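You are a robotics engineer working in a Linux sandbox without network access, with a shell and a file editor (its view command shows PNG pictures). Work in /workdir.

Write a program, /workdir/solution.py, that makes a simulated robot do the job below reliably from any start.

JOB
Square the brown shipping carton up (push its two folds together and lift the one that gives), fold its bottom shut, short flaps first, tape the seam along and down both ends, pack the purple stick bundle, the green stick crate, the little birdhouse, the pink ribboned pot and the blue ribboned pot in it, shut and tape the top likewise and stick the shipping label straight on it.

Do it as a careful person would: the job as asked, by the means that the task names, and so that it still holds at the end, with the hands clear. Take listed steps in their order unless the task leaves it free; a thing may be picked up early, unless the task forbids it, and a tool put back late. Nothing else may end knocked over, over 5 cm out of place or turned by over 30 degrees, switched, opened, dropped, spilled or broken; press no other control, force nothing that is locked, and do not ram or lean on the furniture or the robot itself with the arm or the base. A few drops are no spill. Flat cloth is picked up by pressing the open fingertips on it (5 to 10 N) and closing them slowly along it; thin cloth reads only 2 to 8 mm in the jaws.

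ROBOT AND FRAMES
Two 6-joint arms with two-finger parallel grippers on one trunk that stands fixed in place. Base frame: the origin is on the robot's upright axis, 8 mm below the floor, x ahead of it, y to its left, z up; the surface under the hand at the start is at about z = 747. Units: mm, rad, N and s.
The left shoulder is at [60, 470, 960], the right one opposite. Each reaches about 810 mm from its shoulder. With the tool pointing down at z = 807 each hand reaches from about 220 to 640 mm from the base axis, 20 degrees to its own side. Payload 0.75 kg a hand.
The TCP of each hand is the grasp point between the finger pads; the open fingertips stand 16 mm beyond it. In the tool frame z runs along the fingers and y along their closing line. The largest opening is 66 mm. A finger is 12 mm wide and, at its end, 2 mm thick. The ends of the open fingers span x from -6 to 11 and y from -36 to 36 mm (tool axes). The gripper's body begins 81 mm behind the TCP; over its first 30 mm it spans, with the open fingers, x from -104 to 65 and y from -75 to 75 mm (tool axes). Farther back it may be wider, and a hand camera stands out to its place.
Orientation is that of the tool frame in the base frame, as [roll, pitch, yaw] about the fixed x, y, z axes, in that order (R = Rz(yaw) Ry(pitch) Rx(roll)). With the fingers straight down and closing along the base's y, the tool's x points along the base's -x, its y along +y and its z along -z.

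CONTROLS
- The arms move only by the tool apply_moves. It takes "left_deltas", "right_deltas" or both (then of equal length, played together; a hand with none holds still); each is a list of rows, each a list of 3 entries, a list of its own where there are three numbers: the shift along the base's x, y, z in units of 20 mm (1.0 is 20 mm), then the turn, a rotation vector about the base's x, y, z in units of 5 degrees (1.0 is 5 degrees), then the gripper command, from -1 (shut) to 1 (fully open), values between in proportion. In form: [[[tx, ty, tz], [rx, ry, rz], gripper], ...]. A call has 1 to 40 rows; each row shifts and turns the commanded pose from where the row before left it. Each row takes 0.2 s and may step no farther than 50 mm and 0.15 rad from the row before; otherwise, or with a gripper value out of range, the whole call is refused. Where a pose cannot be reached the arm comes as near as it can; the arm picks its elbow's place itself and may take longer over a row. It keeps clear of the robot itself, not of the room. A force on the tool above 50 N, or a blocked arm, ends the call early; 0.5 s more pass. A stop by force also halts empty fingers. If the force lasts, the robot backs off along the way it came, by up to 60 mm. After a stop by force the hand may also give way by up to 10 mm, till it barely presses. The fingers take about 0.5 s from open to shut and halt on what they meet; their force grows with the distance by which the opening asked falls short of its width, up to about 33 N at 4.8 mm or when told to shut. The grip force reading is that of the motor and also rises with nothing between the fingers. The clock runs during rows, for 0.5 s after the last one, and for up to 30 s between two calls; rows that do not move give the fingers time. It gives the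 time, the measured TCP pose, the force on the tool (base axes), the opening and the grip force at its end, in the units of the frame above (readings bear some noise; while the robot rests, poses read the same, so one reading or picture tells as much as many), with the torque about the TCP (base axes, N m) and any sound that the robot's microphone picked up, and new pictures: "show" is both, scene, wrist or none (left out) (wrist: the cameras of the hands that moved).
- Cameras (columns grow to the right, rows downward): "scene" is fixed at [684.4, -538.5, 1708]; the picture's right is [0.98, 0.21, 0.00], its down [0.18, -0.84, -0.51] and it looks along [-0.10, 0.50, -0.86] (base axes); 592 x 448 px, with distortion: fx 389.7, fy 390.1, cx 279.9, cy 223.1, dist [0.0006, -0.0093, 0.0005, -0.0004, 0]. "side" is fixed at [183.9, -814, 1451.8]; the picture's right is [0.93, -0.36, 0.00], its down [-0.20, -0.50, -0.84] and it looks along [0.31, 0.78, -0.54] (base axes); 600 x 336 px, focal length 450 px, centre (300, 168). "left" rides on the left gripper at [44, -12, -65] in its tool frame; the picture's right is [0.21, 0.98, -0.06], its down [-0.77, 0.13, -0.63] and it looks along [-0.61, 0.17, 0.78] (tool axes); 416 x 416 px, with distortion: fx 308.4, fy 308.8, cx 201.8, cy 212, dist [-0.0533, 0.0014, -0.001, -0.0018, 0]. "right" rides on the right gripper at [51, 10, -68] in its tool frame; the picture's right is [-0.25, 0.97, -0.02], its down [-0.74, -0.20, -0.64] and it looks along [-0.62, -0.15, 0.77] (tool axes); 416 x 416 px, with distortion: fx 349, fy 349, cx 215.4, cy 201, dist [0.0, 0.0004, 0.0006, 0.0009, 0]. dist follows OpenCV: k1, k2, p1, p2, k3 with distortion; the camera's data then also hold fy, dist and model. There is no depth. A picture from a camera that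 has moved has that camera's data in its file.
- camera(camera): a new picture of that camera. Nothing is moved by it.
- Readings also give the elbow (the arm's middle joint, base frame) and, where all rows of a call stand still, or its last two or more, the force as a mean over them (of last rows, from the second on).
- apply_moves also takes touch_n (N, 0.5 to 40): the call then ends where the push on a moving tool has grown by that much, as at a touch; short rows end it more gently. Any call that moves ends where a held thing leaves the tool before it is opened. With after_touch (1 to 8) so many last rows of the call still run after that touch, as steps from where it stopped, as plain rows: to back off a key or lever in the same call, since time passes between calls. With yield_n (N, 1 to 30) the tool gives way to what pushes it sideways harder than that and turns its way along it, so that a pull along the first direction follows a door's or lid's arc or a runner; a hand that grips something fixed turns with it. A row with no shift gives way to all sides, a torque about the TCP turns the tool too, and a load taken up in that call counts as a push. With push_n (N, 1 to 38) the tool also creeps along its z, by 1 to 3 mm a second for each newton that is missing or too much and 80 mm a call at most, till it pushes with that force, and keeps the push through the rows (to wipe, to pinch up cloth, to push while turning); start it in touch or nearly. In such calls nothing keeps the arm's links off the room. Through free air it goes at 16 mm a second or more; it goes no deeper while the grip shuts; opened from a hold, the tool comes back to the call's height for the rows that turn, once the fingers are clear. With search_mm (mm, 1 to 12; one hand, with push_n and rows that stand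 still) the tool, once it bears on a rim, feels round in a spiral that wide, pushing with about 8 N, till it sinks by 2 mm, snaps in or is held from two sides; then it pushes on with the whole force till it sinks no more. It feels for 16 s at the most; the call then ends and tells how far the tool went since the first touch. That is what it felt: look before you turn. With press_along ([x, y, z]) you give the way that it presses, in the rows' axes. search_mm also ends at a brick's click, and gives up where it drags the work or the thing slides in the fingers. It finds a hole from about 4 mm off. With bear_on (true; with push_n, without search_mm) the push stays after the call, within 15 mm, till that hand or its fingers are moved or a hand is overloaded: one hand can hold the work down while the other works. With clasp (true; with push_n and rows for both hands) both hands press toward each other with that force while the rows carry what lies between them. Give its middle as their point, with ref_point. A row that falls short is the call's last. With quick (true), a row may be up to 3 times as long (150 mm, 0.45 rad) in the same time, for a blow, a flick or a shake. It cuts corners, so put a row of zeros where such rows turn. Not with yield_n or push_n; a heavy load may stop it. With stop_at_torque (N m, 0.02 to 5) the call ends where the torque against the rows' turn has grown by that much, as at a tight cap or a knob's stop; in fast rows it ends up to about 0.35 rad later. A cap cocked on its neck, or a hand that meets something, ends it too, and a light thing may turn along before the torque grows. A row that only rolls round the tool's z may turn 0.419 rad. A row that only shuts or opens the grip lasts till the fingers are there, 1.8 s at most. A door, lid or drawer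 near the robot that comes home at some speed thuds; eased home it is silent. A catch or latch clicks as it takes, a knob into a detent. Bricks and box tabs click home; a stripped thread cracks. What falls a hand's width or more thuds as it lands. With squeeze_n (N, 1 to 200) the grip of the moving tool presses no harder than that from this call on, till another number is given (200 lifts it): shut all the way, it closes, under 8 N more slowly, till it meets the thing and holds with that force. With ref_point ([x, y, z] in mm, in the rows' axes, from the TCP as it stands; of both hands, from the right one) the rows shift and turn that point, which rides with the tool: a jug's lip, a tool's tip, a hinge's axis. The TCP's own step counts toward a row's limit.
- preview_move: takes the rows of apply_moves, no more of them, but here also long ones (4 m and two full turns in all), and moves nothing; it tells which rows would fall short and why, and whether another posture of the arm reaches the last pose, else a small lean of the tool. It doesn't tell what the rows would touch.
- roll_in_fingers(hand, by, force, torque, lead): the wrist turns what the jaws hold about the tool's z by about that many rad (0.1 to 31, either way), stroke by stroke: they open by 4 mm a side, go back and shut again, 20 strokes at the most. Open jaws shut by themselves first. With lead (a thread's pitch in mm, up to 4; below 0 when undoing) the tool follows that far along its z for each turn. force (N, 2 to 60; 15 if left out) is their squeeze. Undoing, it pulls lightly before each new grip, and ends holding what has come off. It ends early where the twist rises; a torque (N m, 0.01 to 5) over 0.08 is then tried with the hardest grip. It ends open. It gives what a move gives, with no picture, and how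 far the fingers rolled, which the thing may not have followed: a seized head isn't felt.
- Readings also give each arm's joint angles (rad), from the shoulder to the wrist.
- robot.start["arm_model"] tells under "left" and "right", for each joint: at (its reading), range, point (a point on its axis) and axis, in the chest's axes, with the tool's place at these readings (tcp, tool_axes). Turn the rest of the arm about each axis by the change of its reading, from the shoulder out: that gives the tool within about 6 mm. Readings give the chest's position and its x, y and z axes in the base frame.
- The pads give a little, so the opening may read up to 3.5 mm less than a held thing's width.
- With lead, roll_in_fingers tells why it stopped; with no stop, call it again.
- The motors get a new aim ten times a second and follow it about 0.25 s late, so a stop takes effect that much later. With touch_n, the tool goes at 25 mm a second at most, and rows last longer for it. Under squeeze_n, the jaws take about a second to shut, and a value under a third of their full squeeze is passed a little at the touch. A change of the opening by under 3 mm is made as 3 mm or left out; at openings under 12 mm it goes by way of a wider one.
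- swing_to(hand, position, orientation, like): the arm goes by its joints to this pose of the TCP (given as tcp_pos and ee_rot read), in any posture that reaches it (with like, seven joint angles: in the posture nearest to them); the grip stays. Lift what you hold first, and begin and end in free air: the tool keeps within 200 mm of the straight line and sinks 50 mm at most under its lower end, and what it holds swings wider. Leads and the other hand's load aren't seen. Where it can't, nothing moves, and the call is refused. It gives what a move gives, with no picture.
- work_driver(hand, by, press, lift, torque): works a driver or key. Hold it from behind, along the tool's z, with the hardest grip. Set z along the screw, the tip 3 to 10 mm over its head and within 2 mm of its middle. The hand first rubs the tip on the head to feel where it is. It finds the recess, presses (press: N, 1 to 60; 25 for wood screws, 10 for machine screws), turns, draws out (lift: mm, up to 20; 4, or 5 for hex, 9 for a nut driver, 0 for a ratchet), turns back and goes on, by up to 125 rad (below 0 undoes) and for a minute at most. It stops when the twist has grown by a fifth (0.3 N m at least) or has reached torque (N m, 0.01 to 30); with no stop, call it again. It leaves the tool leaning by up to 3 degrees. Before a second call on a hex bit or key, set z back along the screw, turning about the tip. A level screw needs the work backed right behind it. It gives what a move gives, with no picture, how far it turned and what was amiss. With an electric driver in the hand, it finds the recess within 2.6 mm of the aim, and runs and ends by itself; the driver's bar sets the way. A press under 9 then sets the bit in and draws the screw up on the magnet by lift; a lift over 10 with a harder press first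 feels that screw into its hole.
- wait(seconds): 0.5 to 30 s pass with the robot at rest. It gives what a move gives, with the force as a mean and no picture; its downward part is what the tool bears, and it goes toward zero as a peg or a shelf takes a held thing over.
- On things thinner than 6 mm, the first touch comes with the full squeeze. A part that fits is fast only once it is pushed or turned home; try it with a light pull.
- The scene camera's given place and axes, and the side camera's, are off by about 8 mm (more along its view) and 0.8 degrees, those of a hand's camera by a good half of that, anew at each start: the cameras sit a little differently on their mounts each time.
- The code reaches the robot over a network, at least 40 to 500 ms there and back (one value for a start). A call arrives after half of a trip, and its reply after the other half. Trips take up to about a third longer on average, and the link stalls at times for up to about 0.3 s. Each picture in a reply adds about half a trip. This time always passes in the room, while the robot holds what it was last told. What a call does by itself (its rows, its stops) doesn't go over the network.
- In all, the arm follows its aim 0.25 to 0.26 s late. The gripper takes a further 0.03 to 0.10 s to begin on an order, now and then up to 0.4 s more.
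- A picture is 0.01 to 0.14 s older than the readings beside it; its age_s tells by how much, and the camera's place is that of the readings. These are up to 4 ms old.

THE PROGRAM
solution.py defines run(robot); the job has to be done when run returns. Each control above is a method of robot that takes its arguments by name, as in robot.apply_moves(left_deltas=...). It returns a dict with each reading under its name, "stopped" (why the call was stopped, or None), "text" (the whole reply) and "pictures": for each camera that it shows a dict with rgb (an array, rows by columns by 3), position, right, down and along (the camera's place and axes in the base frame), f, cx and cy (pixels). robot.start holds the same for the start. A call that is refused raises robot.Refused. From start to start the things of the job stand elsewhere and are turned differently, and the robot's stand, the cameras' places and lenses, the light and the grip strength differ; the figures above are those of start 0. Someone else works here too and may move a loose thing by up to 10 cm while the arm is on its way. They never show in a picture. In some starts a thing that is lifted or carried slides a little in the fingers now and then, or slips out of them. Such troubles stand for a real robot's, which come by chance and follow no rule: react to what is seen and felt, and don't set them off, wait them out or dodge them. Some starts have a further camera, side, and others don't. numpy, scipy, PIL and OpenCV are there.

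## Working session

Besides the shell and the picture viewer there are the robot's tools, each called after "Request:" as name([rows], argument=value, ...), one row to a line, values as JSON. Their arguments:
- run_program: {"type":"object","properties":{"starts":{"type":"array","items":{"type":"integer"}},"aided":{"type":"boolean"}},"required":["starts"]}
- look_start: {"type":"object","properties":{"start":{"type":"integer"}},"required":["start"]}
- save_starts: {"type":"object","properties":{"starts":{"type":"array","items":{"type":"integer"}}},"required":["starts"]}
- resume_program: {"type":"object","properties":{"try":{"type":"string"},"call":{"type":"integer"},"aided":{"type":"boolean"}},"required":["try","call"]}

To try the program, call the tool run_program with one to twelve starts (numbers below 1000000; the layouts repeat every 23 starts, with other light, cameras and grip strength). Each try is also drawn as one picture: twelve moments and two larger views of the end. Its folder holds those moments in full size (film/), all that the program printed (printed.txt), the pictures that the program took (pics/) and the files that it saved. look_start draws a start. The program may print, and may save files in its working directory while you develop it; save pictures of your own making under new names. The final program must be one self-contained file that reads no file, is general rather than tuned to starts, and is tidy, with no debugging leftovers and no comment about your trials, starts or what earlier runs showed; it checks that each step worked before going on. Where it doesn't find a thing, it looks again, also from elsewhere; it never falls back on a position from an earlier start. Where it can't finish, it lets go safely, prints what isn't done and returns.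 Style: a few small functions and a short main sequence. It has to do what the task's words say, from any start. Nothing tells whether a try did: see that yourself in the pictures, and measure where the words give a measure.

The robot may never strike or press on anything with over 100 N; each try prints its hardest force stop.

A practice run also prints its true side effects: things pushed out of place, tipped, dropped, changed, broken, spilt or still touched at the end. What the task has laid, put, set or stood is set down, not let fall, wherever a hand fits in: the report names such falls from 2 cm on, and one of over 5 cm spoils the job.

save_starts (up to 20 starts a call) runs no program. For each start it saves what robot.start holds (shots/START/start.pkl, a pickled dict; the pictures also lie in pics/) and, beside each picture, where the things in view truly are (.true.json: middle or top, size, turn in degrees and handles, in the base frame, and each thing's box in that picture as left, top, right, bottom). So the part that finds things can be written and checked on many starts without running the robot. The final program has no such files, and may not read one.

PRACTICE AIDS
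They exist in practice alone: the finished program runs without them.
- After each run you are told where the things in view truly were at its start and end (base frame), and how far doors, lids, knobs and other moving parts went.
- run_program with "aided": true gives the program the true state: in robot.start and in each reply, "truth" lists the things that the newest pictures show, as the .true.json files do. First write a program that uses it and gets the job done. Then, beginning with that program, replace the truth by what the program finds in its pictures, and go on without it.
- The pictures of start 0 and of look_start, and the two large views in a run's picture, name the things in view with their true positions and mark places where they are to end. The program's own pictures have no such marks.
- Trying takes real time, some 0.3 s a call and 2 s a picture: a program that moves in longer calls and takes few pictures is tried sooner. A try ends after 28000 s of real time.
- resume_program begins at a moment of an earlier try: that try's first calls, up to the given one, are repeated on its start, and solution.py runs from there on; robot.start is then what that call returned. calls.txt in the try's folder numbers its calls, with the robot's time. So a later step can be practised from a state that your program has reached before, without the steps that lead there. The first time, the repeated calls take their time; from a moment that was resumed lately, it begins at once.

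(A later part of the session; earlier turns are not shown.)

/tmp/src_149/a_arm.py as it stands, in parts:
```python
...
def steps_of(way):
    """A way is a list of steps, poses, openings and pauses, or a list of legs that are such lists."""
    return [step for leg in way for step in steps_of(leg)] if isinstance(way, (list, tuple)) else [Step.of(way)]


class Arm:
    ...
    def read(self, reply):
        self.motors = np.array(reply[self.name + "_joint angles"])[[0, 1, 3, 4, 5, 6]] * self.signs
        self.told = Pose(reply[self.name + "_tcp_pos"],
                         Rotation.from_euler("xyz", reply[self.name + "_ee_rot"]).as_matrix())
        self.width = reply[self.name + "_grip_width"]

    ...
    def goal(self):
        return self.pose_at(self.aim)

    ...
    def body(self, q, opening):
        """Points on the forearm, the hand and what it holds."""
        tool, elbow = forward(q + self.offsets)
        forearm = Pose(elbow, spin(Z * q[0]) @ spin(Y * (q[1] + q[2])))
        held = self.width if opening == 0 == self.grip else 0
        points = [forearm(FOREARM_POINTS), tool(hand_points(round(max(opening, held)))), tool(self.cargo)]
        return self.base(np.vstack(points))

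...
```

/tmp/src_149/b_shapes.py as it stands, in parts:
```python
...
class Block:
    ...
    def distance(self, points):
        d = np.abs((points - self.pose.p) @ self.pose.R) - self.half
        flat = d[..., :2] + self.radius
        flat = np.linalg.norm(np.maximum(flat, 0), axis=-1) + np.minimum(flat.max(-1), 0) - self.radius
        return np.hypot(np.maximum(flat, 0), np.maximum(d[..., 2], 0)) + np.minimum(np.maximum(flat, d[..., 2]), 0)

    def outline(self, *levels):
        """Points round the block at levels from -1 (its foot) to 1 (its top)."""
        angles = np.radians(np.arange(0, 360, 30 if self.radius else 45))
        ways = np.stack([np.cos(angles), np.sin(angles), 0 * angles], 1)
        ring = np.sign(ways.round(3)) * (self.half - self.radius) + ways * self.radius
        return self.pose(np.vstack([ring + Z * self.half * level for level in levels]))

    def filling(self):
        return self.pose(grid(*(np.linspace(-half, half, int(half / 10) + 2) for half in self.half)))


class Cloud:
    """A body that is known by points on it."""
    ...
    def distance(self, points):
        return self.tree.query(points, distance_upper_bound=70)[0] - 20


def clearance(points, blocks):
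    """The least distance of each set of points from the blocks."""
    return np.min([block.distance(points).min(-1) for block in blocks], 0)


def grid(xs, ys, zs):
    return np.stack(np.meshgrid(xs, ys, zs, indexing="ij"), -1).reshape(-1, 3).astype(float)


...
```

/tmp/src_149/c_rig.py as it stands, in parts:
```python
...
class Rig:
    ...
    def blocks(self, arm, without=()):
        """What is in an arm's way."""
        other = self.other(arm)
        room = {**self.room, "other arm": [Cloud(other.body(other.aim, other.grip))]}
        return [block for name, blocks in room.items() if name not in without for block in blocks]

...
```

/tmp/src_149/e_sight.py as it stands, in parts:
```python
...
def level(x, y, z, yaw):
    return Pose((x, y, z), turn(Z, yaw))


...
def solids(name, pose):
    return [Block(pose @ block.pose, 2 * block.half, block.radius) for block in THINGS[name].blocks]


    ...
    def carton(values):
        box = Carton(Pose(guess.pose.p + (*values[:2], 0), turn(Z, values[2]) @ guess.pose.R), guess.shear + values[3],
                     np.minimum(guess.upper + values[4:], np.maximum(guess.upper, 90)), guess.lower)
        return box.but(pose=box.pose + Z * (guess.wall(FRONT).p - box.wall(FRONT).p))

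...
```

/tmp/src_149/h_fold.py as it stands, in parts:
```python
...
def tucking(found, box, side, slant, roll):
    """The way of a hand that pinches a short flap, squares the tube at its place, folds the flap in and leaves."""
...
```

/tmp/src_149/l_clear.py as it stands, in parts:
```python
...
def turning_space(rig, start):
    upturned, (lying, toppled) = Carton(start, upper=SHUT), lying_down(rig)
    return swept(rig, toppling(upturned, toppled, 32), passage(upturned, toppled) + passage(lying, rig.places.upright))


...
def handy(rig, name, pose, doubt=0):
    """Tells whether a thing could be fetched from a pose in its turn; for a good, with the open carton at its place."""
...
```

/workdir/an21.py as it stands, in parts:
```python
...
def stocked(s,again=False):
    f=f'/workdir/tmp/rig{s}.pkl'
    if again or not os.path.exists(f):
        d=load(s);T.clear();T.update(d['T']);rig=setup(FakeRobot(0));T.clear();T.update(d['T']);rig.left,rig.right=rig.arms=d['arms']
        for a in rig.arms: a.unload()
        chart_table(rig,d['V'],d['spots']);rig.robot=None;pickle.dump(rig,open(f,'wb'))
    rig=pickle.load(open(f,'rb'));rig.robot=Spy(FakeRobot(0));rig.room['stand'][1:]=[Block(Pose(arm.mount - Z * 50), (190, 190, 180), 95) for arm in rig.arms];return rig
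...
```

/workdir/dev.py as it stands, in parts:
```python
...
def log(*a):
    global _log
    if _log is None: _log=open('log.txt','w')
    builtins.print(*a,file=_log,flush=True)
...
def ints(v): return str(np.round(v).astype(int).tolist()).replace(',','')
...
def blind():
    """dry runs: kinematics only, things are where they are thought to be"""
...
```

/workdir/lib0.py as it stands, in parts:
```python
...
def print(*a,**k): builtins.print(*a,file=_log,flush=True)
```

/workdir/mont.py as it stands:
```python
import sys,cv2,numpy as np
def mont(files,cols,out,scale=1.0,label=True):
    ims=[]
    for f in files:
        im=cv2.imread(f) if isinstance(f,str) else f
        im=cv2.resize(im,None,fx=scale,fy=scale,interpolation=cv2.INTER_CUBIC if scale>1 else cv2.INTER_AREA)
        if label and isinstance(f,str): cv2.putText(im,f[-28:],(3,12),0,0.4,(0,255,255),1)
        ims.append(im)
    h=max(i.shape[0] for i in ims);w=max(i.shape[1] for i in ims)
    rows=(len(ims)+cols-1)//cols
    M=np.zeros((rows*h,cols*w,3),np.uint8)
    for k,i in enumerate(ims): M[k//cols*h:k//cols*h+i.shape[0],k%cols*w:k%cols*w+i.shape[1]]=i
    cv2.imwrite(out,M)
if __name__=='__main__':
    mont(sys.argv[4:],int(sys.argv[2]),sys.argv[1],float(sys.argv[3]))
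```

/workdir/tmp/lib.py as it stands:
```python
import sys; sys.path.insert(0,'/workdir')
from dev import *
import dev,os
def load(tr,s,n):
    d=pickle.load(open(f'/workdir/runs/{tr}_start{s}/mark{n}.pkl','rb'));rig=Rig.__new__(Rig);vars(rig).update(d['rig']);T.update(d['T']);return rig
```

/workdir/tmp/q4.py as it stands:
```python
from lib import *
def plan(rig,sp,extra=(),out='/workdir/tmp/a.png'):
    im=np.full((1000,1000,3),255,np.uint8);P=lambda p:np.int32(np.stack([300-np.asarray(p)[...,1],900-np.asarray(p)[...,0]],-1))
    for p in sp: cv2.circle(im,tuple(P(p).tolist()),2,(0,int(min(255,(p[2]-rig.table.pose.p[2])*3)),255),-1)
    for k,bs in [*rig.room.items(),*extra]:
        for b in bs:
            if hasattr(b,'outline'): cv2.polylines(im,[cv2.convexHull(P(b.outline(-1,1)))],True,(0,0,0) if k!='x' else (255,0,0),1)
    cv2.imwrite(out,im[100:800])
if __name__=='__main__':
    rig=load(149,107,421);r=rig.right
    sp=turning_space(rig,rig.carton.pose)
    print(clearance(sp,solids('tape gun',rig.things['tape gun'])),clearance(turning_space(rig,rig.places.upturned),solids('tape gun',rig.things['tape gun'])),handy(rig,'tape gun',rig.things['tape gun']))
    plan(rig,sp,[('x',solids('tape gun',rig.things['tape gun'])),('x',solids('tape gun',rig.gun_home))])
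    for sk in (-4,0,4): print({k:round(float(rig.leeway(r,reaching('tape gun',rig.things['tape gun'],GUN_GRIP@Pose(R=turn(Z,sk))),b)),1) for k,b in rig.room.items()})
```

View /workdir/tmp/a.png

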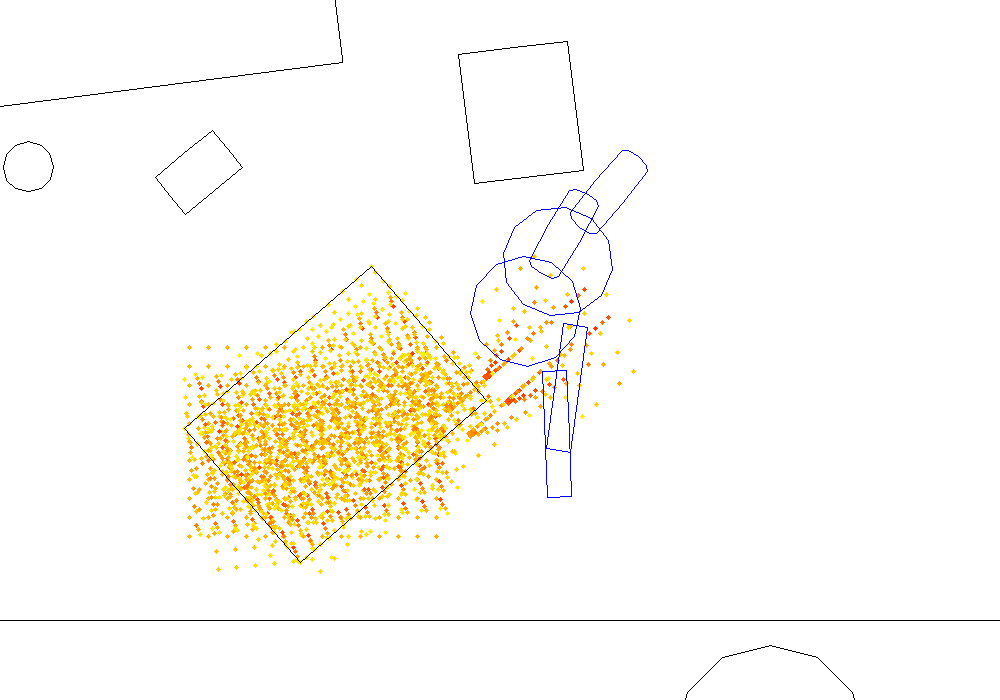

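```bash
cd /workdir && sed -n 95,300p src/e_sight.py
```

```text
def disc(x, y, z, radius):
    return Block(Pose((x, y, z)), (2 * radius, 2 * radius, 0), radius).outline(0)


def upright(*size, radius=0):
    return [Block(Pose(Z * size[2] / 2), size, radius)]


# A thing's telling colour and the convex parts that have it, the turn that leaves them alike, its solid shape,
# the least and most width in the fingers, the height of its frame above the table, and its weight.
Thing = namedtuple("Thing", "colour parts symmetry blocks widths height kg", defaults=(None, 0, 0.03))
THINGS = {
    "flat carton": Thing("brown or pale",
                         [np.vstack([grid(span, (cut - 289.5, -50), (1, 13)), grid(span, (119.5 - cut,), (1, 7))])
                          for span, cut in (((-47, 47), 0), ((-134, 134), 4))], 180,
                         [Block(Pose((0, -85, 6)), (272, 412, 12))]),
    "tape gun": Thing("red or pink", [disc(36, 8.5, 24, 37.4), grid((-151, -25), (-28, -8), (-12, 12))], 360,
                      [Block(Pose((36, 8.5, 0)), (110, 110, 56), 55), Block(Pose((-88, -18, 0)), (126, 24, 30)),
                       Block(level(112, -33, 0, -32), (92, 36, 56), 12)], (16, 28), 29, 0.3),
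    "label": Thing("white, maybe pale", [grid((-56, 56), (-37, 37), (0,))], 180,
                   [Block(Pose((10, 0, -38)), (130, 110, 76))], (-1, 6), 75),
    "purple stick bundle": Thing("purple", [grid((13 * end, 55 * end), (-15, 15), (1, 23)) for end in (1, -1)], 180,
                                 upright(112, 30, 24), (20, 42)),
    "green stick crate": Thing("green", [grid((x, 36), (y, 22), (4, 31)) * (end, end, 1) for x, y in ((-36, 13), (27, -22))
                                         for end in (1, -1)], 180, upright(74, 48, 32), (40, 54)),
    "little birdhouse": Thing("green", [np.vstack([grid((0,), (-23, 23), (62,)), grid((x,), (-23, 23), (42,))])
                                        for x in (-23, 23)], 180, upright(50, 48, 62), (30, 56)),
    "pink ribboned pot": Thing("pink", [disc(0, 0, 57, 21)], 1, upright(50, 50, 61, radius=24), (40, 55)),
    "blue ribboned pot": Thing("blue", [disc(0, 0, 57, 21)], 1, upright(50, 50, 61, radius=24), (40, 55))}


# Where the carton is worked on; there the arms have the reach and the strength for it.
Places = namedtuple("Places", "upturned lying upright")


def solids(name, pose):
    return [Block(pose @ block.pose, 2 * block.half, block.radius) for block in THINGS[name].blocks]


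def fit_thing(views, name, starts, climbing=0):
    """The pose of a thing near one of these that suits the views best, how well it fits and how plainly they show it."""
    def score(values):
        return support(seen, colour, [level(*values)(part) for part in parts])

    colour, parts, symmetry = THINGS[name][:3]
    middle = np.mean(parts[0], 0)
    seen = showing(views, starts[0](middle))
    rough = max((climb(score, (*start.p, start.yaw), (8, 8, 0, 12), [2]) for start in starts), key=score)
    *place, yaw = climb(score, rough, (4, 4, climbing, 3))
    pose = level(*place, yaw - symmetry * np.round((yaw - starts[0].yaw) / symmetry))
    shown = sum(np.abs(view.sample(evidence(view, colour), pose([(parts[0] + middle) / 2]))).mean() for view in seen)
    return pose, likeness(seen, colour, [pose(part) for part in parts]), min(shown, 1)


def locate(views, name, guess, region, climbing=0):
    """The pose of a thing within a region, level with a guess and turned like it, and how well it fits there."""
    colour, parts, symmetry = THINGS[name][:3]
    middle = np.mean(parts[0], 0)
    spots, votes = chart(views, colour, guess(middle)[2])
    blur = np.ptp(np.vstack(parts)[:, :2], axis=0).min() / 15
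    heat = ndimage.gaussian_filter(votes.clip(0), blur) - ndimage.gaussian_filter(votes.clip(0), 2 * blur)
    heat *= region.distance(spots) < 0
    peaks = (heat == ndimage.maximum_filter(heat, 7)) & (heat > max(0.5 * heat.max(), 0.05))
    groups = [[placed(middle, spot, turn(Z, yaw)) for yaw in guess.yaw + np.arange(0, symmetry, 36)]
              for spot in spots[peaks][np.argsort(-heat[peaks])[:4]]]
    found = [fit_thing(views, name, starts, climbing) for starts in [[guess]] + groups if views]
    return max((one for one in found if region.distance(one[0].p) < 0), key=lambda one: one[1] * one[2], default=(guess, 0))[:2]


def remember(rig, name, pose):
    rig.things[name], rig.room[name] = pose, solids(name, pose)
    return pose


def overlook(rig, arm, target, bearing=0):
    """A list with a view of a target from above, from the arm's side or so many degrees round from there."""
    toward = turn(Z, -arm.side * bearing) @ unit((arm.mount - target) * (X + Y))
    return look(rig, arm, target, [target + toward * out + Z * up for out, up in ((110, 330), (190, 280), (260, 230))])


def glance(views, name, last):
    """The pose of a thing that has hardly moved, and how well it fits; a low view tells little of how far off a good is."""
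    pose, fit, _ = fit_thing(views, name, [last], 2 * (name == "label"))
    ahead = unit(last(THINGS[name].parts[0]).mean(0) - views[0].pose.p) * (X + Y) * (name in GOODS)
    return pose + ahead * (ahead @ (last.p - pose.p)), fit * (apart(pose, last) < 15)


def see(rig, name, views=()):
    """Finds a thing anew and notes its place; unless these views show it where it was, further ones are taken."""
    last, views = rig.things[name], list(views)
    if views:
        pose, fit = glance(views, name, last);seen_log(rig,name,pose,fit)
        if fit > 0.62:
            return remember(rig, name, pose)
    arm = min(rig.arms, key=lambda arm: (bool(arm.held) or arm.force.any(), np.linalg.norm(arm.mount - last.p)))
    for bearing in (0, 50, -50):
        views += overlook(rig, arm, last.p, bearing)
        pose, fit = locate(views, name, last, Block(last, (400, 400, 400), 200));seen_log(rig,name,pose,fit,'+')
        if fit > 0.62:
            return remember(rig, name, pose)
    raise Trouble(f"the {name} is not to be seen")


def strays(rig, views):
    """The goods whose colour these views show where there should be none of them."""
    def astray(view, colour):
        known = silhouette(view, [block.outline(-1, 1) for item in rig.things.items() for block in solids(*item)])
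        return (evidence(view, colour)[cv2.dilate(known, np.ones((31, 31))) == 0] > 0.9).sum() > 400

    return [name for name in GOODS if name not in rig.packed and any(astray(view, THINGS[name].colour) for view in views)]


def fit_carton(views, guess, loose):
    """The carton that fits the views best, and how well; `loose` tells if its shear and each upper flap may differ."""
    def carton(values):
        box = Carton(Pose(guess.pose.p + (*values[:2], 0), turn(Z, values[2]) @ guess.pose.R), guess.shear + values[3],
                     np.minimum(guess.upper + values[4:], np.maximum(guess.upper, 90)), guess.lower)
        return box.but(pose=box.pose + Z * (guess.wall(FRONT).p - box.wall(FRONT).p))

    def score(values):
        return support(views, CARDBOARD, carton(values).panels()) - 0.5 * values[4:] @ values[4:]

    rough = climb(score, np.zeros(8), (10, 10, 5, 6 * loose[0], 0, 0, 0, 0), (2, -1))
    box = carton(climb(score, rough, (3, 3, 1.5, *np.multiply(loose, (2, 8, 8, 8, 8)))))
    return box, likeness(views, CARDBOARD, box.panels())


def view_carton(rig, guess, arms):
    middle = guess.bulk()[0].pose.p
    drops = (40, 0, 80) if min(*guess.upper, *guess.lower) > 75 else (0, 40, 80)
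    rig.carton, rig.room["carton"] = guess, guess.bulk()
    return [view for arm, (ahead, aside) in product(arms, ((120, 220), (-80, 250))) for view in look(
        rig, arm, middle, [middle + (ahead - drop, (aside + drop / 2) * arm.side, 300 - drop) for drop in drops])]


def see_carton(rig, guess, arms, loose=(0, 1, 1, 1, 1), others=()):
    """Finds the carton near a guess, or near one of some others, and notes it; returns these hands' views of it."""
    views = view_carton(rig, guess, arms)
    box, fit = max((fit_carton(views, one, loose) for one in (guess, *others)), key=lambda option: option[1]);carton_log(rig,guess,box,fit,views)
    expect(fit > (0.85 if box.upper.min() < 75 else 0.75), "the carton does not stand as it should")
    rig.carton, rig.room["carton"] = box, box.bulk()
    return views


def reach_carton(rig, ways):
    """Brings hands to the start of their ways and makes sure that the carton is still where it was seen."""
    rig.travel(ways)
    views = [snap(rig, arm) for arm in ways];carton_log(rig,rig.carton,rig.carton,likeness(views, CARDBOARD, rig.carton.panels()),views,'near')
    expect(likeness(views, CARDBOARD, rig.carton.panels()) > 0.6, "the carton is not where it was")


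def table_top(views, flat):
    """The space over the table, as a block whose middle lies in the table's surface."""
    spots, votes = chart(views, "table pale brown purple green pink blue red", flat.p[2])
    patches = ndimage.label(ndimage.binary_opening(ndimage.gaussian_filter(votes, 1) > 0, iterations=3))[0]
    bare = (patches == np.bincount(patches[patches > 0]).argmax()) & (chart(views, "table", flat.p[2])[1] > 0)
    middle, size, yaw = cv2.minAreaRect(spots[ndimage.binary_opening(bare, iterations=2)][:, :2].astype(np.float32))
    return Block(level(*middle, flat.p[2], yaw), (*size, 300))


def leaning_board(views, spots, table):
    """The board with the folding instructions; most of the spots that the views have in common lie on it."""
    def board(values):
        return Block(level(*values) @ Pose((0, 0, 137), turn(Y, 30)), (10, 430, 310))

    def score(values):
        return support(seen, "white grey pale brown", [board(values).outline(-1, -0.3)])

    start = (*np.median(spots[(spots[:, 2] > table + 30) & (spots[:, 0] > 600)], 0)[:2], table, 0)
    seen = showing(views, vec(*start[:3]), 14)
    return board(climb(score, start, (20, 20, 0, 4)))


def take_stock(rig):
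    """Calibrates the arms and finds everything on the table."""
    rig.room = {"table": [Block(Pose((500, 0, 735)), (2000, 2000, 200))], "board": [Block(Pose((900, 0, 735)), (520, 2000, 600))]}
    views = survey(rig)
    spots = calibrate(rig.arms, views);keep(rig,views,spots)
    chart_table(rig, views, spots)


def chart_table(rig, views, spots):
    for arm in rig.arms:
        balance(arm.camera, views)
    ahead = Pose((430, 0, 740))
    flat, fit = locate(views, "flat carton", ahead, Block(ahead, (700, 1000, 300)), 4)
    expect(fit > 0.85, "the flat carton is not to be seen")
    rig.table, height = table_top(views, flat), flat.p[2]
    turrets = [Block(Pose(arm.mount - Z * 50), (190, 190, 180), 95) for arm in rig.arms]
    rig.room = {"table": [Block(Pose((500, 0, height - 50)), (2000, 2000, 100))],
                "stand": [Block(Pose((0, 0, 735)), (360, 1400, 200)), *turrets], "board": [leaning_board(views, spots, height)]}
    for name, thing in THINGS.items():
        pose, fit = locate(views, name, Pose(rig.table.pose.p + Z * thing.height), rig.table);seen_log(rig,name,pose,fit)
        remember(rig, name, pose)
        if fit < 0.7:
            see(rig, name)
    rig.places = Places(level(380, -28, height + FLAP_END, 37), Pose((400, -13, height + HALF_WIDTH + CARD / 2), turn(Y, -90)),
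                        level(378, -48, height + LID, 44))
    rig.gun_home = rig.things["tape gun"]
```

```bash
cd /workdir && cat > tmp/q5.py <<'E'
from lib import *
from q4 import plan
for s,n in ((107,421),(82,385)):
  rig=load(149,s,n);r=rig.right;name='tape gun'
  sp=turning_space(rig,rig.carton.pose);print(rig.table.pose.p,rig.table.pose.yaw,rig.table.half,rig.gun_home.p,rig.things[name].p,rig.things[name].yaw)
  others = rig.blocks(rig.left, (name, "table", "other arm"))
  for x,y,yaw in grid(range(380,521,35),range(-380,-259,30),(-30,-15,0,15,30,50)):
    pose=level(x,y,rig.gun_home.p[2],yaw);blocks=solids(name,pose)
    a,b,c=rig.table.distance(blocks[0].outline(0)).max(),clearance(np.vstack([block.filling() for block in blocks]), others),clearance(sp, blocks)
    if c>3 and b>8 and a<30: print(x,y,yaw,round(a),round(b),round(c),handy(rig,name,pose))
E
cd tmp && python3 q5.py; cd ..; python3 mont.py tmp/a.png 2 1 runs/149_start107/film/00_0s.png $(ls runs/149_start107/film/11*)
```

```text
[590.5  95.5 741.9] 6.290670871734618 [346.5 460.3 150. ] [ 453.2 -235.7  770.9] [ 501.7 -261.1  770.9] -7.865893359259741
520.0 -350.0 0.0 25 19 16 True
520.0 -350.0 15.0 15 33 9 False
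[589.3  40.6 747.1] 6.009005546569824 [339.8 458.7 150. ] [ 456.3 -267.7  776.1] [ 454.7 -267.8  776.1] 2.874751418875901
380.0 -380.0 -30.0 7 54 15 True
380.0 -380.0 -15.0 -3 46 11 True
380.0 -380.0 0.0 -12 49 4 True
415.0 -380.0 -30.0 10 89 17 True
415.0 -380.0 -15.0 1 81 12 True
415.0 -380.0 0.0 -9 84 11 True
415.0 -380.0 15.0 -18 91 3 False
415.0 -350.0 -30.0 -19 89 4 True
450.0 -380.0 -30.0 14 123 19 True
450.0 -380.0 -15.0 4 109 15 True
450.0 -380.0 0.0 -5 108 15 True
450.0 -380.0 15.0 -15 89 6 False
450.0 -350.0 -30.0 -16 103 4 True
485.0 -380.0 -30.0 18 98 28 True
485.0 -380.0 -15.0 8 83 22 True
485.0 -380.0 0.0 -1 76 17 True
485.0 -380.0 15.0 -11 64 15 False
485.0 -380.0 30.0 -19 38 5 True
485.0 -350.0 -30.0 -12 77 13 True
485.0 -350.0 -15.0 -22 63 8 True
520.0 -380.0 -30.0 21 73 18 True
520.0 -380.0 -15.0 12 58 41 True
520.0 -380.0 0.0 2 49 35 True
520.0 -380.0 15.0 -7 39 27 False
520.0 -380.0 30.0 -15 13 20 True
520.0 -350.0 -30.0 -8 52 13 True
520.0 -350.0 -15.0 -18 37 20 True
520.0 -350.0 0.0 -27 31 18 True
520.0 -350.0 15.0 -37 18 14 False
520.0 -320.0 -15.0 -48 17 8 True
```

View /workdir/tmp/a.png

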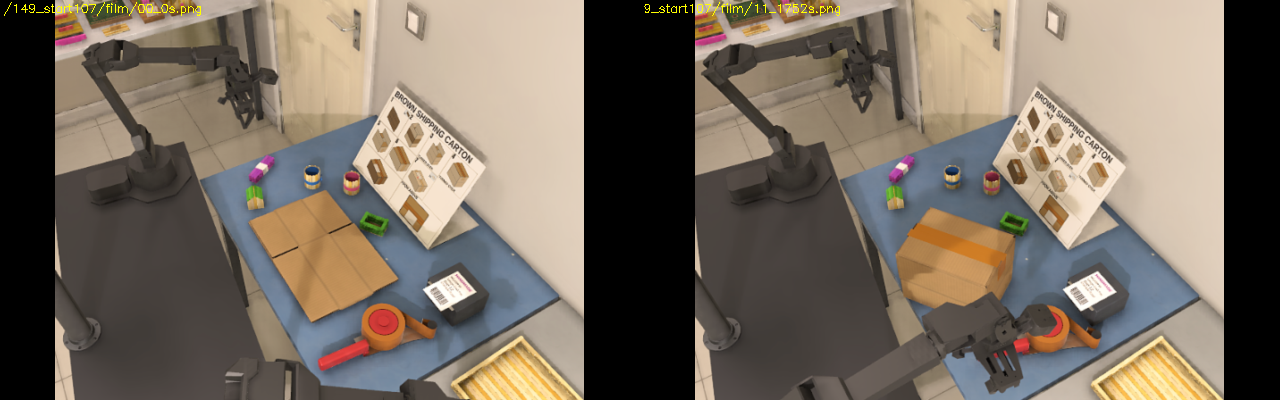

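```bash
cd /workdir && grep -h "^[0-9]" tmp/o1 tmp/o2 | sed 's/stowage[^;]*;//; s/aside \(purple\|green\|little\|pink\|blue\|birdh\)[^;]*;/g;/g' | cut -c1-200; for d in runs/1[34]*_start{15,38,61,84,13,36,59,82,11,34,57,80}; do [ -f $d/log.txt ] && echo $d $(grep "^back\|aside tape" $d/log.txt | tr '\n' ';'); done; cat an25.py both.sh
```

```text
0 flat to [465 80 753] -12; back [-17 -68] -10;  <pack 24>; back [0 0] 0
1 flat to [465 40 752] -6; aside tape gun right [402 -386] to [402 -386] -21; back [0 -36] 10;  <pack 26>; back [-9 26] -10
2 flat to [430 80 735] 0; aside tape gun right [436 -189] to [530 -333] -21; <make_room 10>; back [126 -9] -10;  <pack 21>; back [68 -36] -34
3 flat to [430 100 753] 0; g; g; back [36 -56] -10;  <pack 17>; back [0 0] 0
4 flat to [450 20 735] -12; aside tape gun right [426 -380] to [426 -388] -21; g; g; back [0 -36] 10;  <pack 18>; back [0 26] -10
5 flat to [430 100 733] 0; g; g; back [26 -56] 0;  <pack 19>; back [0 0] 0
6 flat to [430 -40 735] 0; aside tape gun right [389 -519] to [389 -519] -10; g; g; g; g; <make_room 11>; back [0 0] -10;  <pack 16>; back [0 0] -10
7 flat to [430 80 731] -6; g; back [26 -56] 0;  <pack 20>; back [0 0] 0
8 flat to [465 20 744] -12; g; g; g; <make_room 10>; back [9 -9] 0;  <pack 19>; back [0 0] 0
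9 flat to [430 -40 737] 0; g; g; g; <make_room 8>; back [0 0] 0;  <pack 18>; back [0 0] 0
10 flat to [465 40 747] -12; back [9 -36] 0;  <pack 18>; back [0 0] 0
11 flat to [465 120 740] 0; aside tape gun right [435 -253] to [435 -333] 0; back [126 46] 10;  <pack 19>; back [17 -17] 0
12 flat to [430 -20 737] 0; g; g; back [0 0] 0;  <pack 21>; back [0 0] 0
13 flat to [430 120 746] -6; back [56 -80] -10;  <pack 21>; back [0 0] 0
14 flat to [430 60 734] -12; g; back [0 -46] -21;  <pack 19>; back [0 0] -10
15 flat to [430 120 746] 0; aside tape gun right [454 -237] to [489 -272] -10; back [109 36] 65;  <pack 19>; back [0 -9] 0
16 flat to [430 40 743] -12; aside tape gun right [424 -357] to [424 -357] -21; g; back [36 -26] -21;  <pack 18>; back [0 -26] 10
17 flat to [450 80 736] -12; aside tape gun right [422 -336] to [422 -336] -10; g; back [26 -56] -21;  <pack 18>; back [0 0] -10
18 flat to [430 80 739] 0; back [-17 -36] -10;  <pack 19>; back [0 0] 0
19 flat to [430 60 740] -12; g; back [26 -46] -10;  <pack 20>; back [0 0] 0
20 flat to [450 120 750] 0; aside tape gun right [426 -252] to [426 -308] -34; back [126 56] 34;  <pack 20>; back [17 -26] 10
21 flat to [450 20 744] -6; g; g; back [0 -9] 0;  <pack 19>; back [0 0] 0
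22 flat to [430 60 745] -12; aside tape gun right [421 -336] to [421 -336] -21; g; back [46 -46] -21;  <pack 18>; back [0 17] -10
runs/141_start82 back [-94 -94] -10;
runs/149_start82 back [68 -80] -10;back [0 0] 0;
from an21 import *
blind()
for s in sys.argv[1:]:
    rig=stocked(s);rig.heard=[];rig.bound_for=None;height=rig.table.pose.p[2];exec(re.search(r'rig.places = .*\n.*',open('/workdir/src/e_sight.py').read())[0]);rig.gun_home=rig.things['tape gun']
    o=[];dev.log=lambda *a:o.append(' '.join(map(str,a))) if not {'grip','flap','topple','   roller','   pinch','   end','tints','   miss','   closer 1.00','   peeled','   on lid'}&set(map(str,a[:2])) else 0
    dev.break_open=lambda rig,flat,h:rig.both(squeezing(flat,BREAKING)) or True
    LL=iter([None,dev.Pose(R=turn(Z,134))]);dev.label_on_lid=lambda rig:next(LL)
    def prep(rig):
        g=make_room(rig);sv=dev.overlook;dev.overlook=lambda *a:(remember(rig,'flat carton',g),sv(*a))[1];slide_flat(rig,g);dev.overlook=sv
    for what,step in JOB[1:int(os.environ.get('N',99))]:
        t=time.time()
        try: step(rig);time.time()-t>8 and o.append('<%s %.0f>'%(step.__name__,time.time()-t))
        except Trouble as e: o.append('TROUBLE %s %s'%(e,[l.name+str(l.lineno) for l in traceback.extract_tb(e.__traceback__)][1:]));break
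    print(s,'; '.join(o).replace('   views ','v').replace(' ribboned','').replace(' stick',''),flush=True)
export OMP_NUM_THREADS=1; (python3 $1 ${2:-0 1 2 3 4 5} > tmp/o1 2>&1 &  python3 $1 ${3:-6 7 8 9 10 11} > tmp/o2 2>&1; wait); cat tmp/o1 tmp/o2
```

```bash
cd /workdir && cat an21.py | head -30; cat > an40.py <<'E'
from an21 import *
from itertools import islice
blind()
def spots(rig,near,space,gap=16,doubt=4):
    name='tape gun';others = rig.blocks(rig.left, (name, "table", "other arm",'flat carton',*GOODS));out=[]
    for x,y,yaw in sorted(grid(range(-100,141,20),range(-140,61,20),range(-45,46,15)),key=np.linalg.norm):
        pose=level(*near.p+(x,y,0),near.yaw+yaw);blocks=solids(name,pose)
        if rig.table.distance(blocks[0].outline(0)).max()<-10 and clearance(space, blocks) > gap and clearance(np.vstack([block.filling() for block in blocks]), others) >8 and handy(rig,name,pose,doubt):
            out.append((x,y,yaw))
            if len(out)>=20: break
    return out
for s in sys.argv[1:]:
    rig=stocked(s);rig.heard=[];rig.bound_for=None;height=rig.table.pose.p[2];exec(re.search(r'rig.places = .*\n.*',open('/workdir/src/e_sight.py').read())[0]);rig.gun_home=rig.things['tape gun']
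    for k in ('flat carton',*GOODS): del rig.room[k]
    ys=np.arange(-800,0);edge=ys[rig.table.distance(grid((450,),ys,(height,)))<0][0]
    o=[]
    for dy in (0,40,80,120):
        r=[spots(rig,rig.gun_home,turning_space(rig,level(390,-33+dy,height+FLAP_END,yaw))) for yaw in (43,51)]
        o.append(' '.join(f'{len(x)}{ints(x[0]) if x else ""}' for x in r))
        if min(map(len,r))>=20: break
    print(s,'edge',edge,'gun',ints(rig.gun_home.p[:2]),*o,sep=' | ',flush=True)
E
sh both.sh an40.py "0 1 2 3 4 5 6 7 8 9 10 11" "12 13 14 15 16 17 18 19 20 21 22"; sed -n 44,62p runs/149_start95/log.txt | cut -c1-200
```

```text
from an18 import *
import dev
def stocked(s,again=False):
    f=f'/workdir/tmp/rig{s}.pkl'
    if again or not os.path.exists(f):
        d=load(s);T.clear();T.update(d['T']);rig=setup(FakeRobot(0));T.clear();T.update(d['T']);rig.left,rig.right=rig.arms=d['arms']
        for a in rig.arms: a.unload()
        chart_table(rig,d['V'],d['spots']);rig.robot=None;pickle.dump(rig,open(f,'wb'))
    rig=pickle.load(open(f,'rb'));rig.robot=Spy(FakeRobot(0));rig.room['stand'][1:]=[Block(Pose(arm.mount - Z * 50), (190, 190, 180), 95) for arm in rig.arms];return rig
def ortho(V,z,k=2.5):
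    P=grid(np.arange(900,100,-k),np.arange(620,-620,-k),(z,)).reshape(int(800/k),-1,3);tot=0;W=1e-9
    for v in V:
        m=v.project(P).astype(np.float32);w=cv2.remap(np.float32(classified(v)!=SHADES.index('dark')),m,None,cv2.INTER_LINEAR)*((v.pose.p[2]-z)/np.linalg.norm(v.pose.p-P,axis=-1))**40
        tot=tot+cv2.remap(v.rgb,m,None,cv2.INTER_LINEAR)/v.camera.grey*48*w[...,None];W=W+w
    return (tot/W[...,None]).clip(0,255).astype(np.uint8)
def px(p,k=2.5): return ((vec(620,900)-np.asarray(p)[...,1::-1])/k).astype(np.int32)
def draw(im,blocks,c):
    for b in blocks: cv2.polylines(im,[cv2.convexHull(px(b.outline(-1,1)))],True,c)
if __name__=='__main__':
  for s in sys.argv[1:]:
    o=[];dev.log=lambda *a:a[0]!='cal' and o.append(a[2][:2]+' '+a[5]+a[6][3:]);rig=stocked(s,True);print(s,T['gauge']['g'],*o)
    d=load(s)
    for a in d['arms']: balance(a.camera,d['V'])
    im=ortho(d['V'],rig.table.pose.p[2]);draw(im,[rig.table],(255,255,0));draw(im,sum(rig.room.values(),[]),(255,0,0));draw(im,Carton(level(380,-28,0,33)).bulk(),(0,255,0));cv2.putText(im,s,(5,20),0,.7,(0,0,255),2);cv2.imwrite(f'tmp/top{s}.png',im[...,::-1])
0 | edge | -529 | gun | [432 -357] | 20[0 -60 -30] 20[-40 -40 -15]
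1 | edge | -553 | gun | [402 -386] | 20[0 -20 -30] 20[0 0 -15]
2 | edge | -381 | gun | [436 -189] | 4[-100 -120 45] 7[-40 -140 45] | 8[-80 -120 45] 8[-80 -120 45] | 20[-80 -120 45] 20[-20 -140 -45]
3 | edge | -462 | gun | [439 -306] | 20[40 -60 -30] 20[0 -60 -30]
4 | edge | -566 | gun | [426 -380] | 20[-20 -20 -15] 20[-20 0 -15]
5 | edge | -449 | gun | [439 -315] | 15[60 -60 15] 20[-40 -20 -30] | 20[0 -20 -15] 20[0 -20 0]
6 | edge | -655 | gun | [389 -519] | 20[0 0 -15] 20[0 0 -15]
7 | edge | -456 | gun | [480 -296] | 20[40 -60 0] 20[20 -60 -30]
8 | edge | -559 | gun | [470 -362] | 20[0 -20 -15] 20[0 -20 -15]
9 | edge | -597 | gun | [462 -440] | 20[0 0 0] 20[0 0 0]
10 | edge | -480 | gun | [466 -330] | 20[0 -40 -15] 20[0 -40 -15]
11 | edge | -390 | gun | [435 -253] | 0 0 | 2[-80 -100 -15] 6[-40 -100 -15] | 20[20 -80 -15] 20[-40 -60 -15]
12 | edge | -607 | gun | [428 -463] | 20[0 0 0] 20[0 0 0]
13 | edge | -436 | gun | [454 -267] | 7[80 -80 -15] 20[-80 -60 -45] | 20[0 -60 -45] 20[-20 -60 -45]
14 | edge | -478 | gun | [382 -354] | 20[-20 -20 -30] 20[-20 0 -15]
15 | edge | -382 | gun | [454 -237] | 0 0 | 1[100 -60 0] 10[-80 -60 -30] | 20[0 -60 -30] 20[0 -60 -30]
16 | edge | -521 | gun | [424 -357] | 20[0 -40 -30] 20[-20 -20 -30]
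17 | edge | -491 | gun | [422 -336] | 20[20 -40 -45] 20[-40 -20 -30]
18 | edge | -505 | gun | [366 -332] | 20[-20 0 -15] 20[0 0 0]
19 | edge | -509 | gun | [426 -344] | 20[20 -40 -15] 20[-20 -20 -30]
20 | edge | -409 | gun | [426 -252] | 0 3[-80 -80 -45] | 9[-80 -80 -45] 20[-60 -60 -45] | 20[20 -60 -45] 20[-40 -40 -30]
21 | edge | -580 | gun | [422 -422] | 20[0 -20 0] 20[0 0 0]
22 | edge | -497 | gun | [421 -336] | 20[0 -60 -30] 20[-40 -20 -30]
  F 31 13
  span 402
343 box [428 -39 829] moved [-5 -21] 1 shear 28 [0 0 0 0] 0.97 4
     true lsr=7 bw=118 walls off [1 -2 -1] [1 -2 0] [2 -3 -1] [2 -2 0]
== mark 345 2 squaring the carton 221s clock 814
351 near 0.97
352 flap 2.8
377 box [365 -31 887] moved [-15 -3] -2 shear 19 [-2 0 -2 -1] 0.98 4
     true lsr=7 bw=109 walls off [0 -1 -1] [0 0 -1] [1 -1 -1] [0 -1 -1]
== mark 377 3 standing it up 60s clock 891
384 near 0.96
   pinch 2.4 2.4
398 box [376 -31 887] moved [-4 -3] -3 shear 0 [-2 54 -2 95] 0.96 2
     true lbf=52 rbf=103 lsr=7 ftf=3 bw=92 walls off [1 0 -1] [1 -2 -1] [-1 0 -1] [-2 -2 -1]
!! STOP call 402 stopped in row 4 (right hand): the force on the tool passed its limit at 50 N (the readings are from after the
TROUBLE stopped in row 4 (right hand): the force on the tool passed its limit at 50 N (the readings are from after the stop); the commanded pose is now the measured one ['seal8', 'fold_shut133', 'go68
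== mark 403 trouble
433 box [414 53 887] moved [38 84] -3 shear 0 [17 59 -2 84] 0.96 4
     true bbf=16 lbf=81 rbf=82 lsr=7 ftf=3 bw=90 walls off [2 0 -1] [1 0 -1] [1 0 -1] [0 0 -1]
```

```bash
cd /workdir && cat >> dev.py <<'E'
def force_watch(when=lambda rig:True):
    old=Rig.play
    def play(self,tracks):
        try: old(self,tracks)
        finally:
            if when(self): l=self.robot.last;log('   P',self.robot.n,*[f"{ints(np.degrees(a.motors))} e{ints(a.pose.p-a.goal.p)} F{ints(l[a.name+'_contact_force'])} w{a.width:.0f} |" for a in self.arms],'gap %.0f'%(Cloud(self.left.body(self.left.motors,self.left.width)).distance(self.right.body(self.right.motors,self.right.width)).min()+20))
    Rig.play=play
E
python3 res.py 149 95 377 "force_watch()
try: fold_shut(rig)
finally:
    for c in ('scene','left','right'): rig.robot.camera(camera=c)"; sed -n 395,404p runs/149_start95/calls.txt; ls runs/149_start95/pics | grep scene.png; sed -n 133p src/h_fold.py
```

```text
395 939.7 s apply_moves
396 940.9 s apply_moves
397 942.0 s apply_moves
398 942.5 s camera
399 949.5 s apply_moves
400 950.6 s apply_moves
401 958.0 s apply_moves
402 959.6 s apply_moves
403 960.0 s camera
404 961.6 s apply_moves
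000_scene.png
451_scene.png
552_scene.png
628_scene.png
705_scene.png
    rig.go(right, leave_flap)
```

Request:
resume_program(try="149_start95", call=377, aided=true)

```text
start 95: the program ran to its end; ended at 1031 s after 64 calls; force stops 0; side effects: pc carton back bottom is still touched; pc carton front bottom is still touched; picture: runs/151_start95/film.png
truly, at the start (base frame, mm): purple stick bundle middle [480.0, 260.0, 762.0], turned 16.0 degrees; brown shipping carton inside top [382.0, 36.0, 838.0], turned -79.0 degrees; green stick crate middle [330.0, 310.0, 766.0], turned 40.0 degrees; little birdhouse middle [627.0, 61.0, 781.0], turned -77.0 degrees; pink ribboned pot middle [587.0, 408.0, 780.0], turned 41.0 degrees; blue ribboned pot middle [626.0, 169.0, 780.0], turned 161.0 degrees; shipping label middle [665.0, -301.0, 825.0], turned -83.0 degrees; orange satin reel middle [439.0, -660.0, 758.0], turned -119.0 degrees; ribbon post middle [474.0, -715.0, 804.0], turned -85.0 degrees; teal satin reel middle [423.0, -540.0, 758.0], turned -39.0 degrees; brown shipping carton left top flap middle [507.0, 97.0, 758.0], turned to 0.0 degrees (shut 90.0, open 0.0); brown shipping carton left wall middle [419.0, 79.0, 758.0], turned to 2.0 degrees (shut 90.0, open 0.0); brown shipping carton front top flap middle [518.0, 63.0, 751.0], turned to 0.0 degrees (shut 90.0, open 0.0); brown shipping carton left bottom flap middle [331.0, 61.0, 758.0], turned to 0.0 degrees (shut 90.0, open 0.0); brown shipping carton front bottom flap middle [334.0, 26.0, 751.0], turned to 0.0 degrees (shut 90.0, open 0.0); stick tray middle [672.0, -616.0, 762.0], turned -86.0 degrees
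truly, at the end (base frame, mm): brown shipping carton middle [318.0, -87.0, 886.0], turned -52.0 degrees; purple stick bundle middle [478.0, 306.0, 762.0], turned 6.0 degrees; brown shipping carton inside top [386.0, -33.0, 931.0], turned -52.0 degrees; green stick crate middle [330.0, 310.0, 766.0], turned 40.0 degrees; little birdhouse middle [623.0, 96.0, 781.0], turned -98.0 degrees; pink ribboned pot middle [587.0, 408.0, 780.0], turned 41.0 degrees; blue ribboned pot middle [633.0, 185.0, 780.0], turned 156.0 degrees; shipping label middle [665.0, -301.0, 825.0], turned -83.0 degrees; brown shipping carton left bottom flap middle [338.0, 26.0, 933.0], turned to 90.0 degrees (shut 90.0, open 0.0); brown shipping carton front bottom flap middle [352.0, -60.0, 937.0], turned to 90.3 degrees (shut 90.0, open 0.0); brown shipping carton left wall middle [313.0, 61.0, 886.0], turned to 88.2 degrees (shut 90.0, open 0.0); brown shipping carton back bottom flap middle [424.0, -10.0, 937.0], turned to 90.3 degrees (shut 90.0, open 0.0); brown shipping carton back wall middle [458.0, 17.0, 886.0], turned to 91.8 degrees (shut 90.0, open 0.0); brown shipping carton right bottom flap middle [438.0, -96.0, 933.0], turned to 90.0 degrees (shut 90.0, open 0.0); brown shipping carton left top flap middle [313.0, 60.0, 796.0], turned to 0.2 degrees (shut 90.0, open 0.0); brown shipping carton front top flap middle [319.0, -86.0, 792.0], turned to 1.8 degrees (shut 90.0, open 0.0)
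truly, parts that move: brown shipping carton left top flap turns from 90 (shut) to 0 (open) degrees: 0 at the start, 0 to 0.3 on the way, 0.2 at the end; brown shipping carton left wall turns from 90 (shut) to 0 (open) degrees: 2 at the start, 2 to 88.8 on the way, 88.2 at the end; brown shipping carton front top flap turns from 90 (shut) to 0 (open) degrees: 0 at the start, 0 to 2.7 on the way, 1.8 at the end; brown shipping carton left bottom flap turns from 90 (shut) to 0 (open) degrees: 0 at the start, 0 to 102.5 on the way, 90 at the end; brown shipping carton front bottom flap turns from 90 (shut) to 0 (open) degrees: 0 at the start, 0 to 90.3 on the way, 90.3 at the end; brown shipping carton back bottom flap turns from 90 (shut) to 0 (open) degrees: 0 at the start, -3.9 to 90.3 on the way, 90.3 at the end; brown shipping carton back wall turns from 90 (shut) to 0 (open) degrees: 178 at the start, 91.2 to 178 on the way, 91.8 at the end; brown shipping carton back top flap turns from 90 (shut) to 0 (open) degrees: 0 at the start, -0.8 to 2.1 on the way, 0.8 at the end
```

```bash
cd /workdir && tail -42 runs/151_start95/log.txt | head -24| cut -c1-200; python3 -c "
import cv2
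im=cv2.imread('/workdir/runs/149_start95/pics/451_scene.png');print(im.shape);cv2.imwrite('/workdir/tmp/a.png',cv2.resize(im[40:380,100:440],None,fx=3,fy=3,interpolation=cv2.INTER_CUBIC))"; cat > tmp/q6.py <<'E'
from lib import *
rig=load(149,95,403);B=rig.carton.pose.inv
for a in rig.arms: print(a.name,B(a.pose(TIP)),B.R@a.pose.R,a.width)
box=rig.carton.but(pose=rig.places.upturned)
for sl in (0,15):
  for s in steps_of(tucking(box,box,RIGHT,sl,1))[-4:]: print(B(s.to(TIP)))
E
cd tmp; python3 q6.py
```

```text
   P 397 [-28 7 81 -54 97 -8] e[-1 0 -1] F[-11 6 -6] w66 | [38 36 62 28 81 0] e[-1 -2 -3] F[-6 -6 -4] w16 | gap inf
   P 398 [-28 7 81 -54 97 -8] e[-1 0 -1] F[-12 7 -6] w66 | [38 36 62 28 81 0] e[-1 -2 -3] F[-6 -4 -3] w16 | gap inf
399 box [377 -34 887] moved [-3 -6] -2 shear 0 [-2 56 -2 95] 0.97 2
     true lbf=54 rbf=98 lsr=7 bw=91 walls off [0 -1 -1] [0 -2 -1] [-1 -1 -1] [-2 -2 -1]
   P 400 [-44 0 104 -20 28 22] e[-2 1 -3] F[2 0 5] w56 | [38 36 62 28 81 0] e[-1 -2 -3] F[-6 -5 -4] w16 | gap inf
   P 401 [-44 1 103 -19 28 22] e[0 1 -4] F[-8 8 -4] w56 | [38 36 62 28 81 0] e[-1 -2 -3] F[-6 -6 -4] w16 | gap inf
   P 402 [-44 0 103 -19 28 22] e[0 -1 4] F[0 0 -8] w56 | [38 36 62 28 81 0] e[-1 -2 -3] F[-4 -6 -4] w16 | gap inf
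   P 403 [-44 0 103 -19 28 22] e[0 0 1] F[1 0 6] w56 | [38 36 62 28 81 0] e[-1 -2 -3] F[-6 -5 -4] w16 | gap inf
!! STOP call 404 stopped in row 30 (left hand): the held thing left the tool; the commanded pose is now the measured one
   P 405 [-65 14 118 98 41 -66] e[3 6 -2] F[-4 20 21] w6 | [38 36 62 28 81 0] e[-1 -1 -3] F[-8 -5 -5] w16 | gap inf
   P 406 [-65 14 118 98 41 -66] e[0 4 -2] F[-6 17 21] w5 | [38 22 63 22 77 6] e[3 -2 0] F[16 13 6] w16 | gap inf
   P 407 [-65 14 118 98 41 -66] e[0 4 -2] F[-7 16 21] w5 | [57 -13 114 20 38 -83] e[1 0 -4] F[1 0 7] w0 | gap inf
   P 409 [-65 14 118 98 41 -66] e[0 4 -2] F[-6 16 20] w5 | [56 -13 114 21 38 -83] e[1 -1 -1] F[0 3 -8] w0 | gap inf
   P 410 [-65 14 118 98 41 -66] e[0 4 -2] F[-6 16 21] w5 | [56 -13 114 20 37 -82] e[1 0 1] F[7 10 3] w0 | gap inf
   P 411 [-65 14 118 98 41 -66] e[0 4 -2] F[-6 16 20] w5 | [56 -13 114 20 37 -82] e[1 0 1] F[8 11 2] w0 | gap inf
   P 412 [-65 14 118 98 41 -66] e[0 4 -1] F[-6 16 20] w5 | [55 -6 117 27 30 -92] e[0 0 0] F[0 2 7] w0 | gap inf
   P 413 [-65 14 118 98 41 -66] e[0 3 -1] F[-5 16 20] w5 | [54 -4 114 28 31 -92] e[1 -1 0] F[-10 -10 -4] w0 | gap inf
   P 414 [-65 14 118 97 41 -66] e[0 3 -2] F[0 13 18] w5 | [53 -1 110 28 32 -93] e[-1 -1 -1] F[-15 -15 -1] w0 | gap inf
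   P 415 [-65 14 118 97 41 -67] e[3 6 -2] F[4 12 19] w5 | [52 2 108 30 32 -95] e[-2 -1 1] F[-18 -19 1] w0 | gap inf
   P 416 [-65 15 118 97 41 -67] e[2 5 -3] F[1 11 20] w5 | [51 5 106 31 31 -97] e[-2 0 -2] F[-13 -13 1] w0 | gap inf
   P 417 [-65 15 118 97 41 -67] e[1 4 -3] F[-1 12 20] w5 | [51 8 105 32 29 -99] e[-3 0 -3] F[-13 -9 4] w0 | gap inf
   P 418 [-65 15 118 98 41 -67] e[1 3 -3] F[-3 15 20] w6 | [51 10 105 34 28 -102] e[-4 0 -5] F[-11 -7 5] w0 | gap 68
   P 419 [-65 15 118 98 41 -66] e[2 4 -3] F[-2 6 20] w6 | [51 12 106 38 26 -106] e[-5 0 1] F[-2 1 16] w0 | gap 64
   P 420 [-65 15 118 97 41 -66] e[2 4 -3] F[-2 11 17] w6 | [51 12 106 38 26 -105] e[-4 0 1] F[-8 -2 20] w0 | gap 64
(448, 592, 3)
left [78.7 91.  57.6] [[ 0.6  0.6  0.6]
 [ 0.7  0.  -0.7]
 [-0.5  0.8 -0.4]] 4.5
right [  3.9 -53.6  33.9] [[-1.  -0.  -0. ]
 [-0.   0.9  0.3]
 [ 0.   0.3 -0.9]] 15.4
[  7.4 -49.5  37.2]
[  7.4 -48.3  46.4]
[  7.6 -52.6  74. ]
[  8.2 -64.5 155.5]
[  7.4 -49.5  37.2]
[  7.4 -48.3  46.4]
[  7.  -52.6  74. ]
[  5.8 -64.9 156.1]
```

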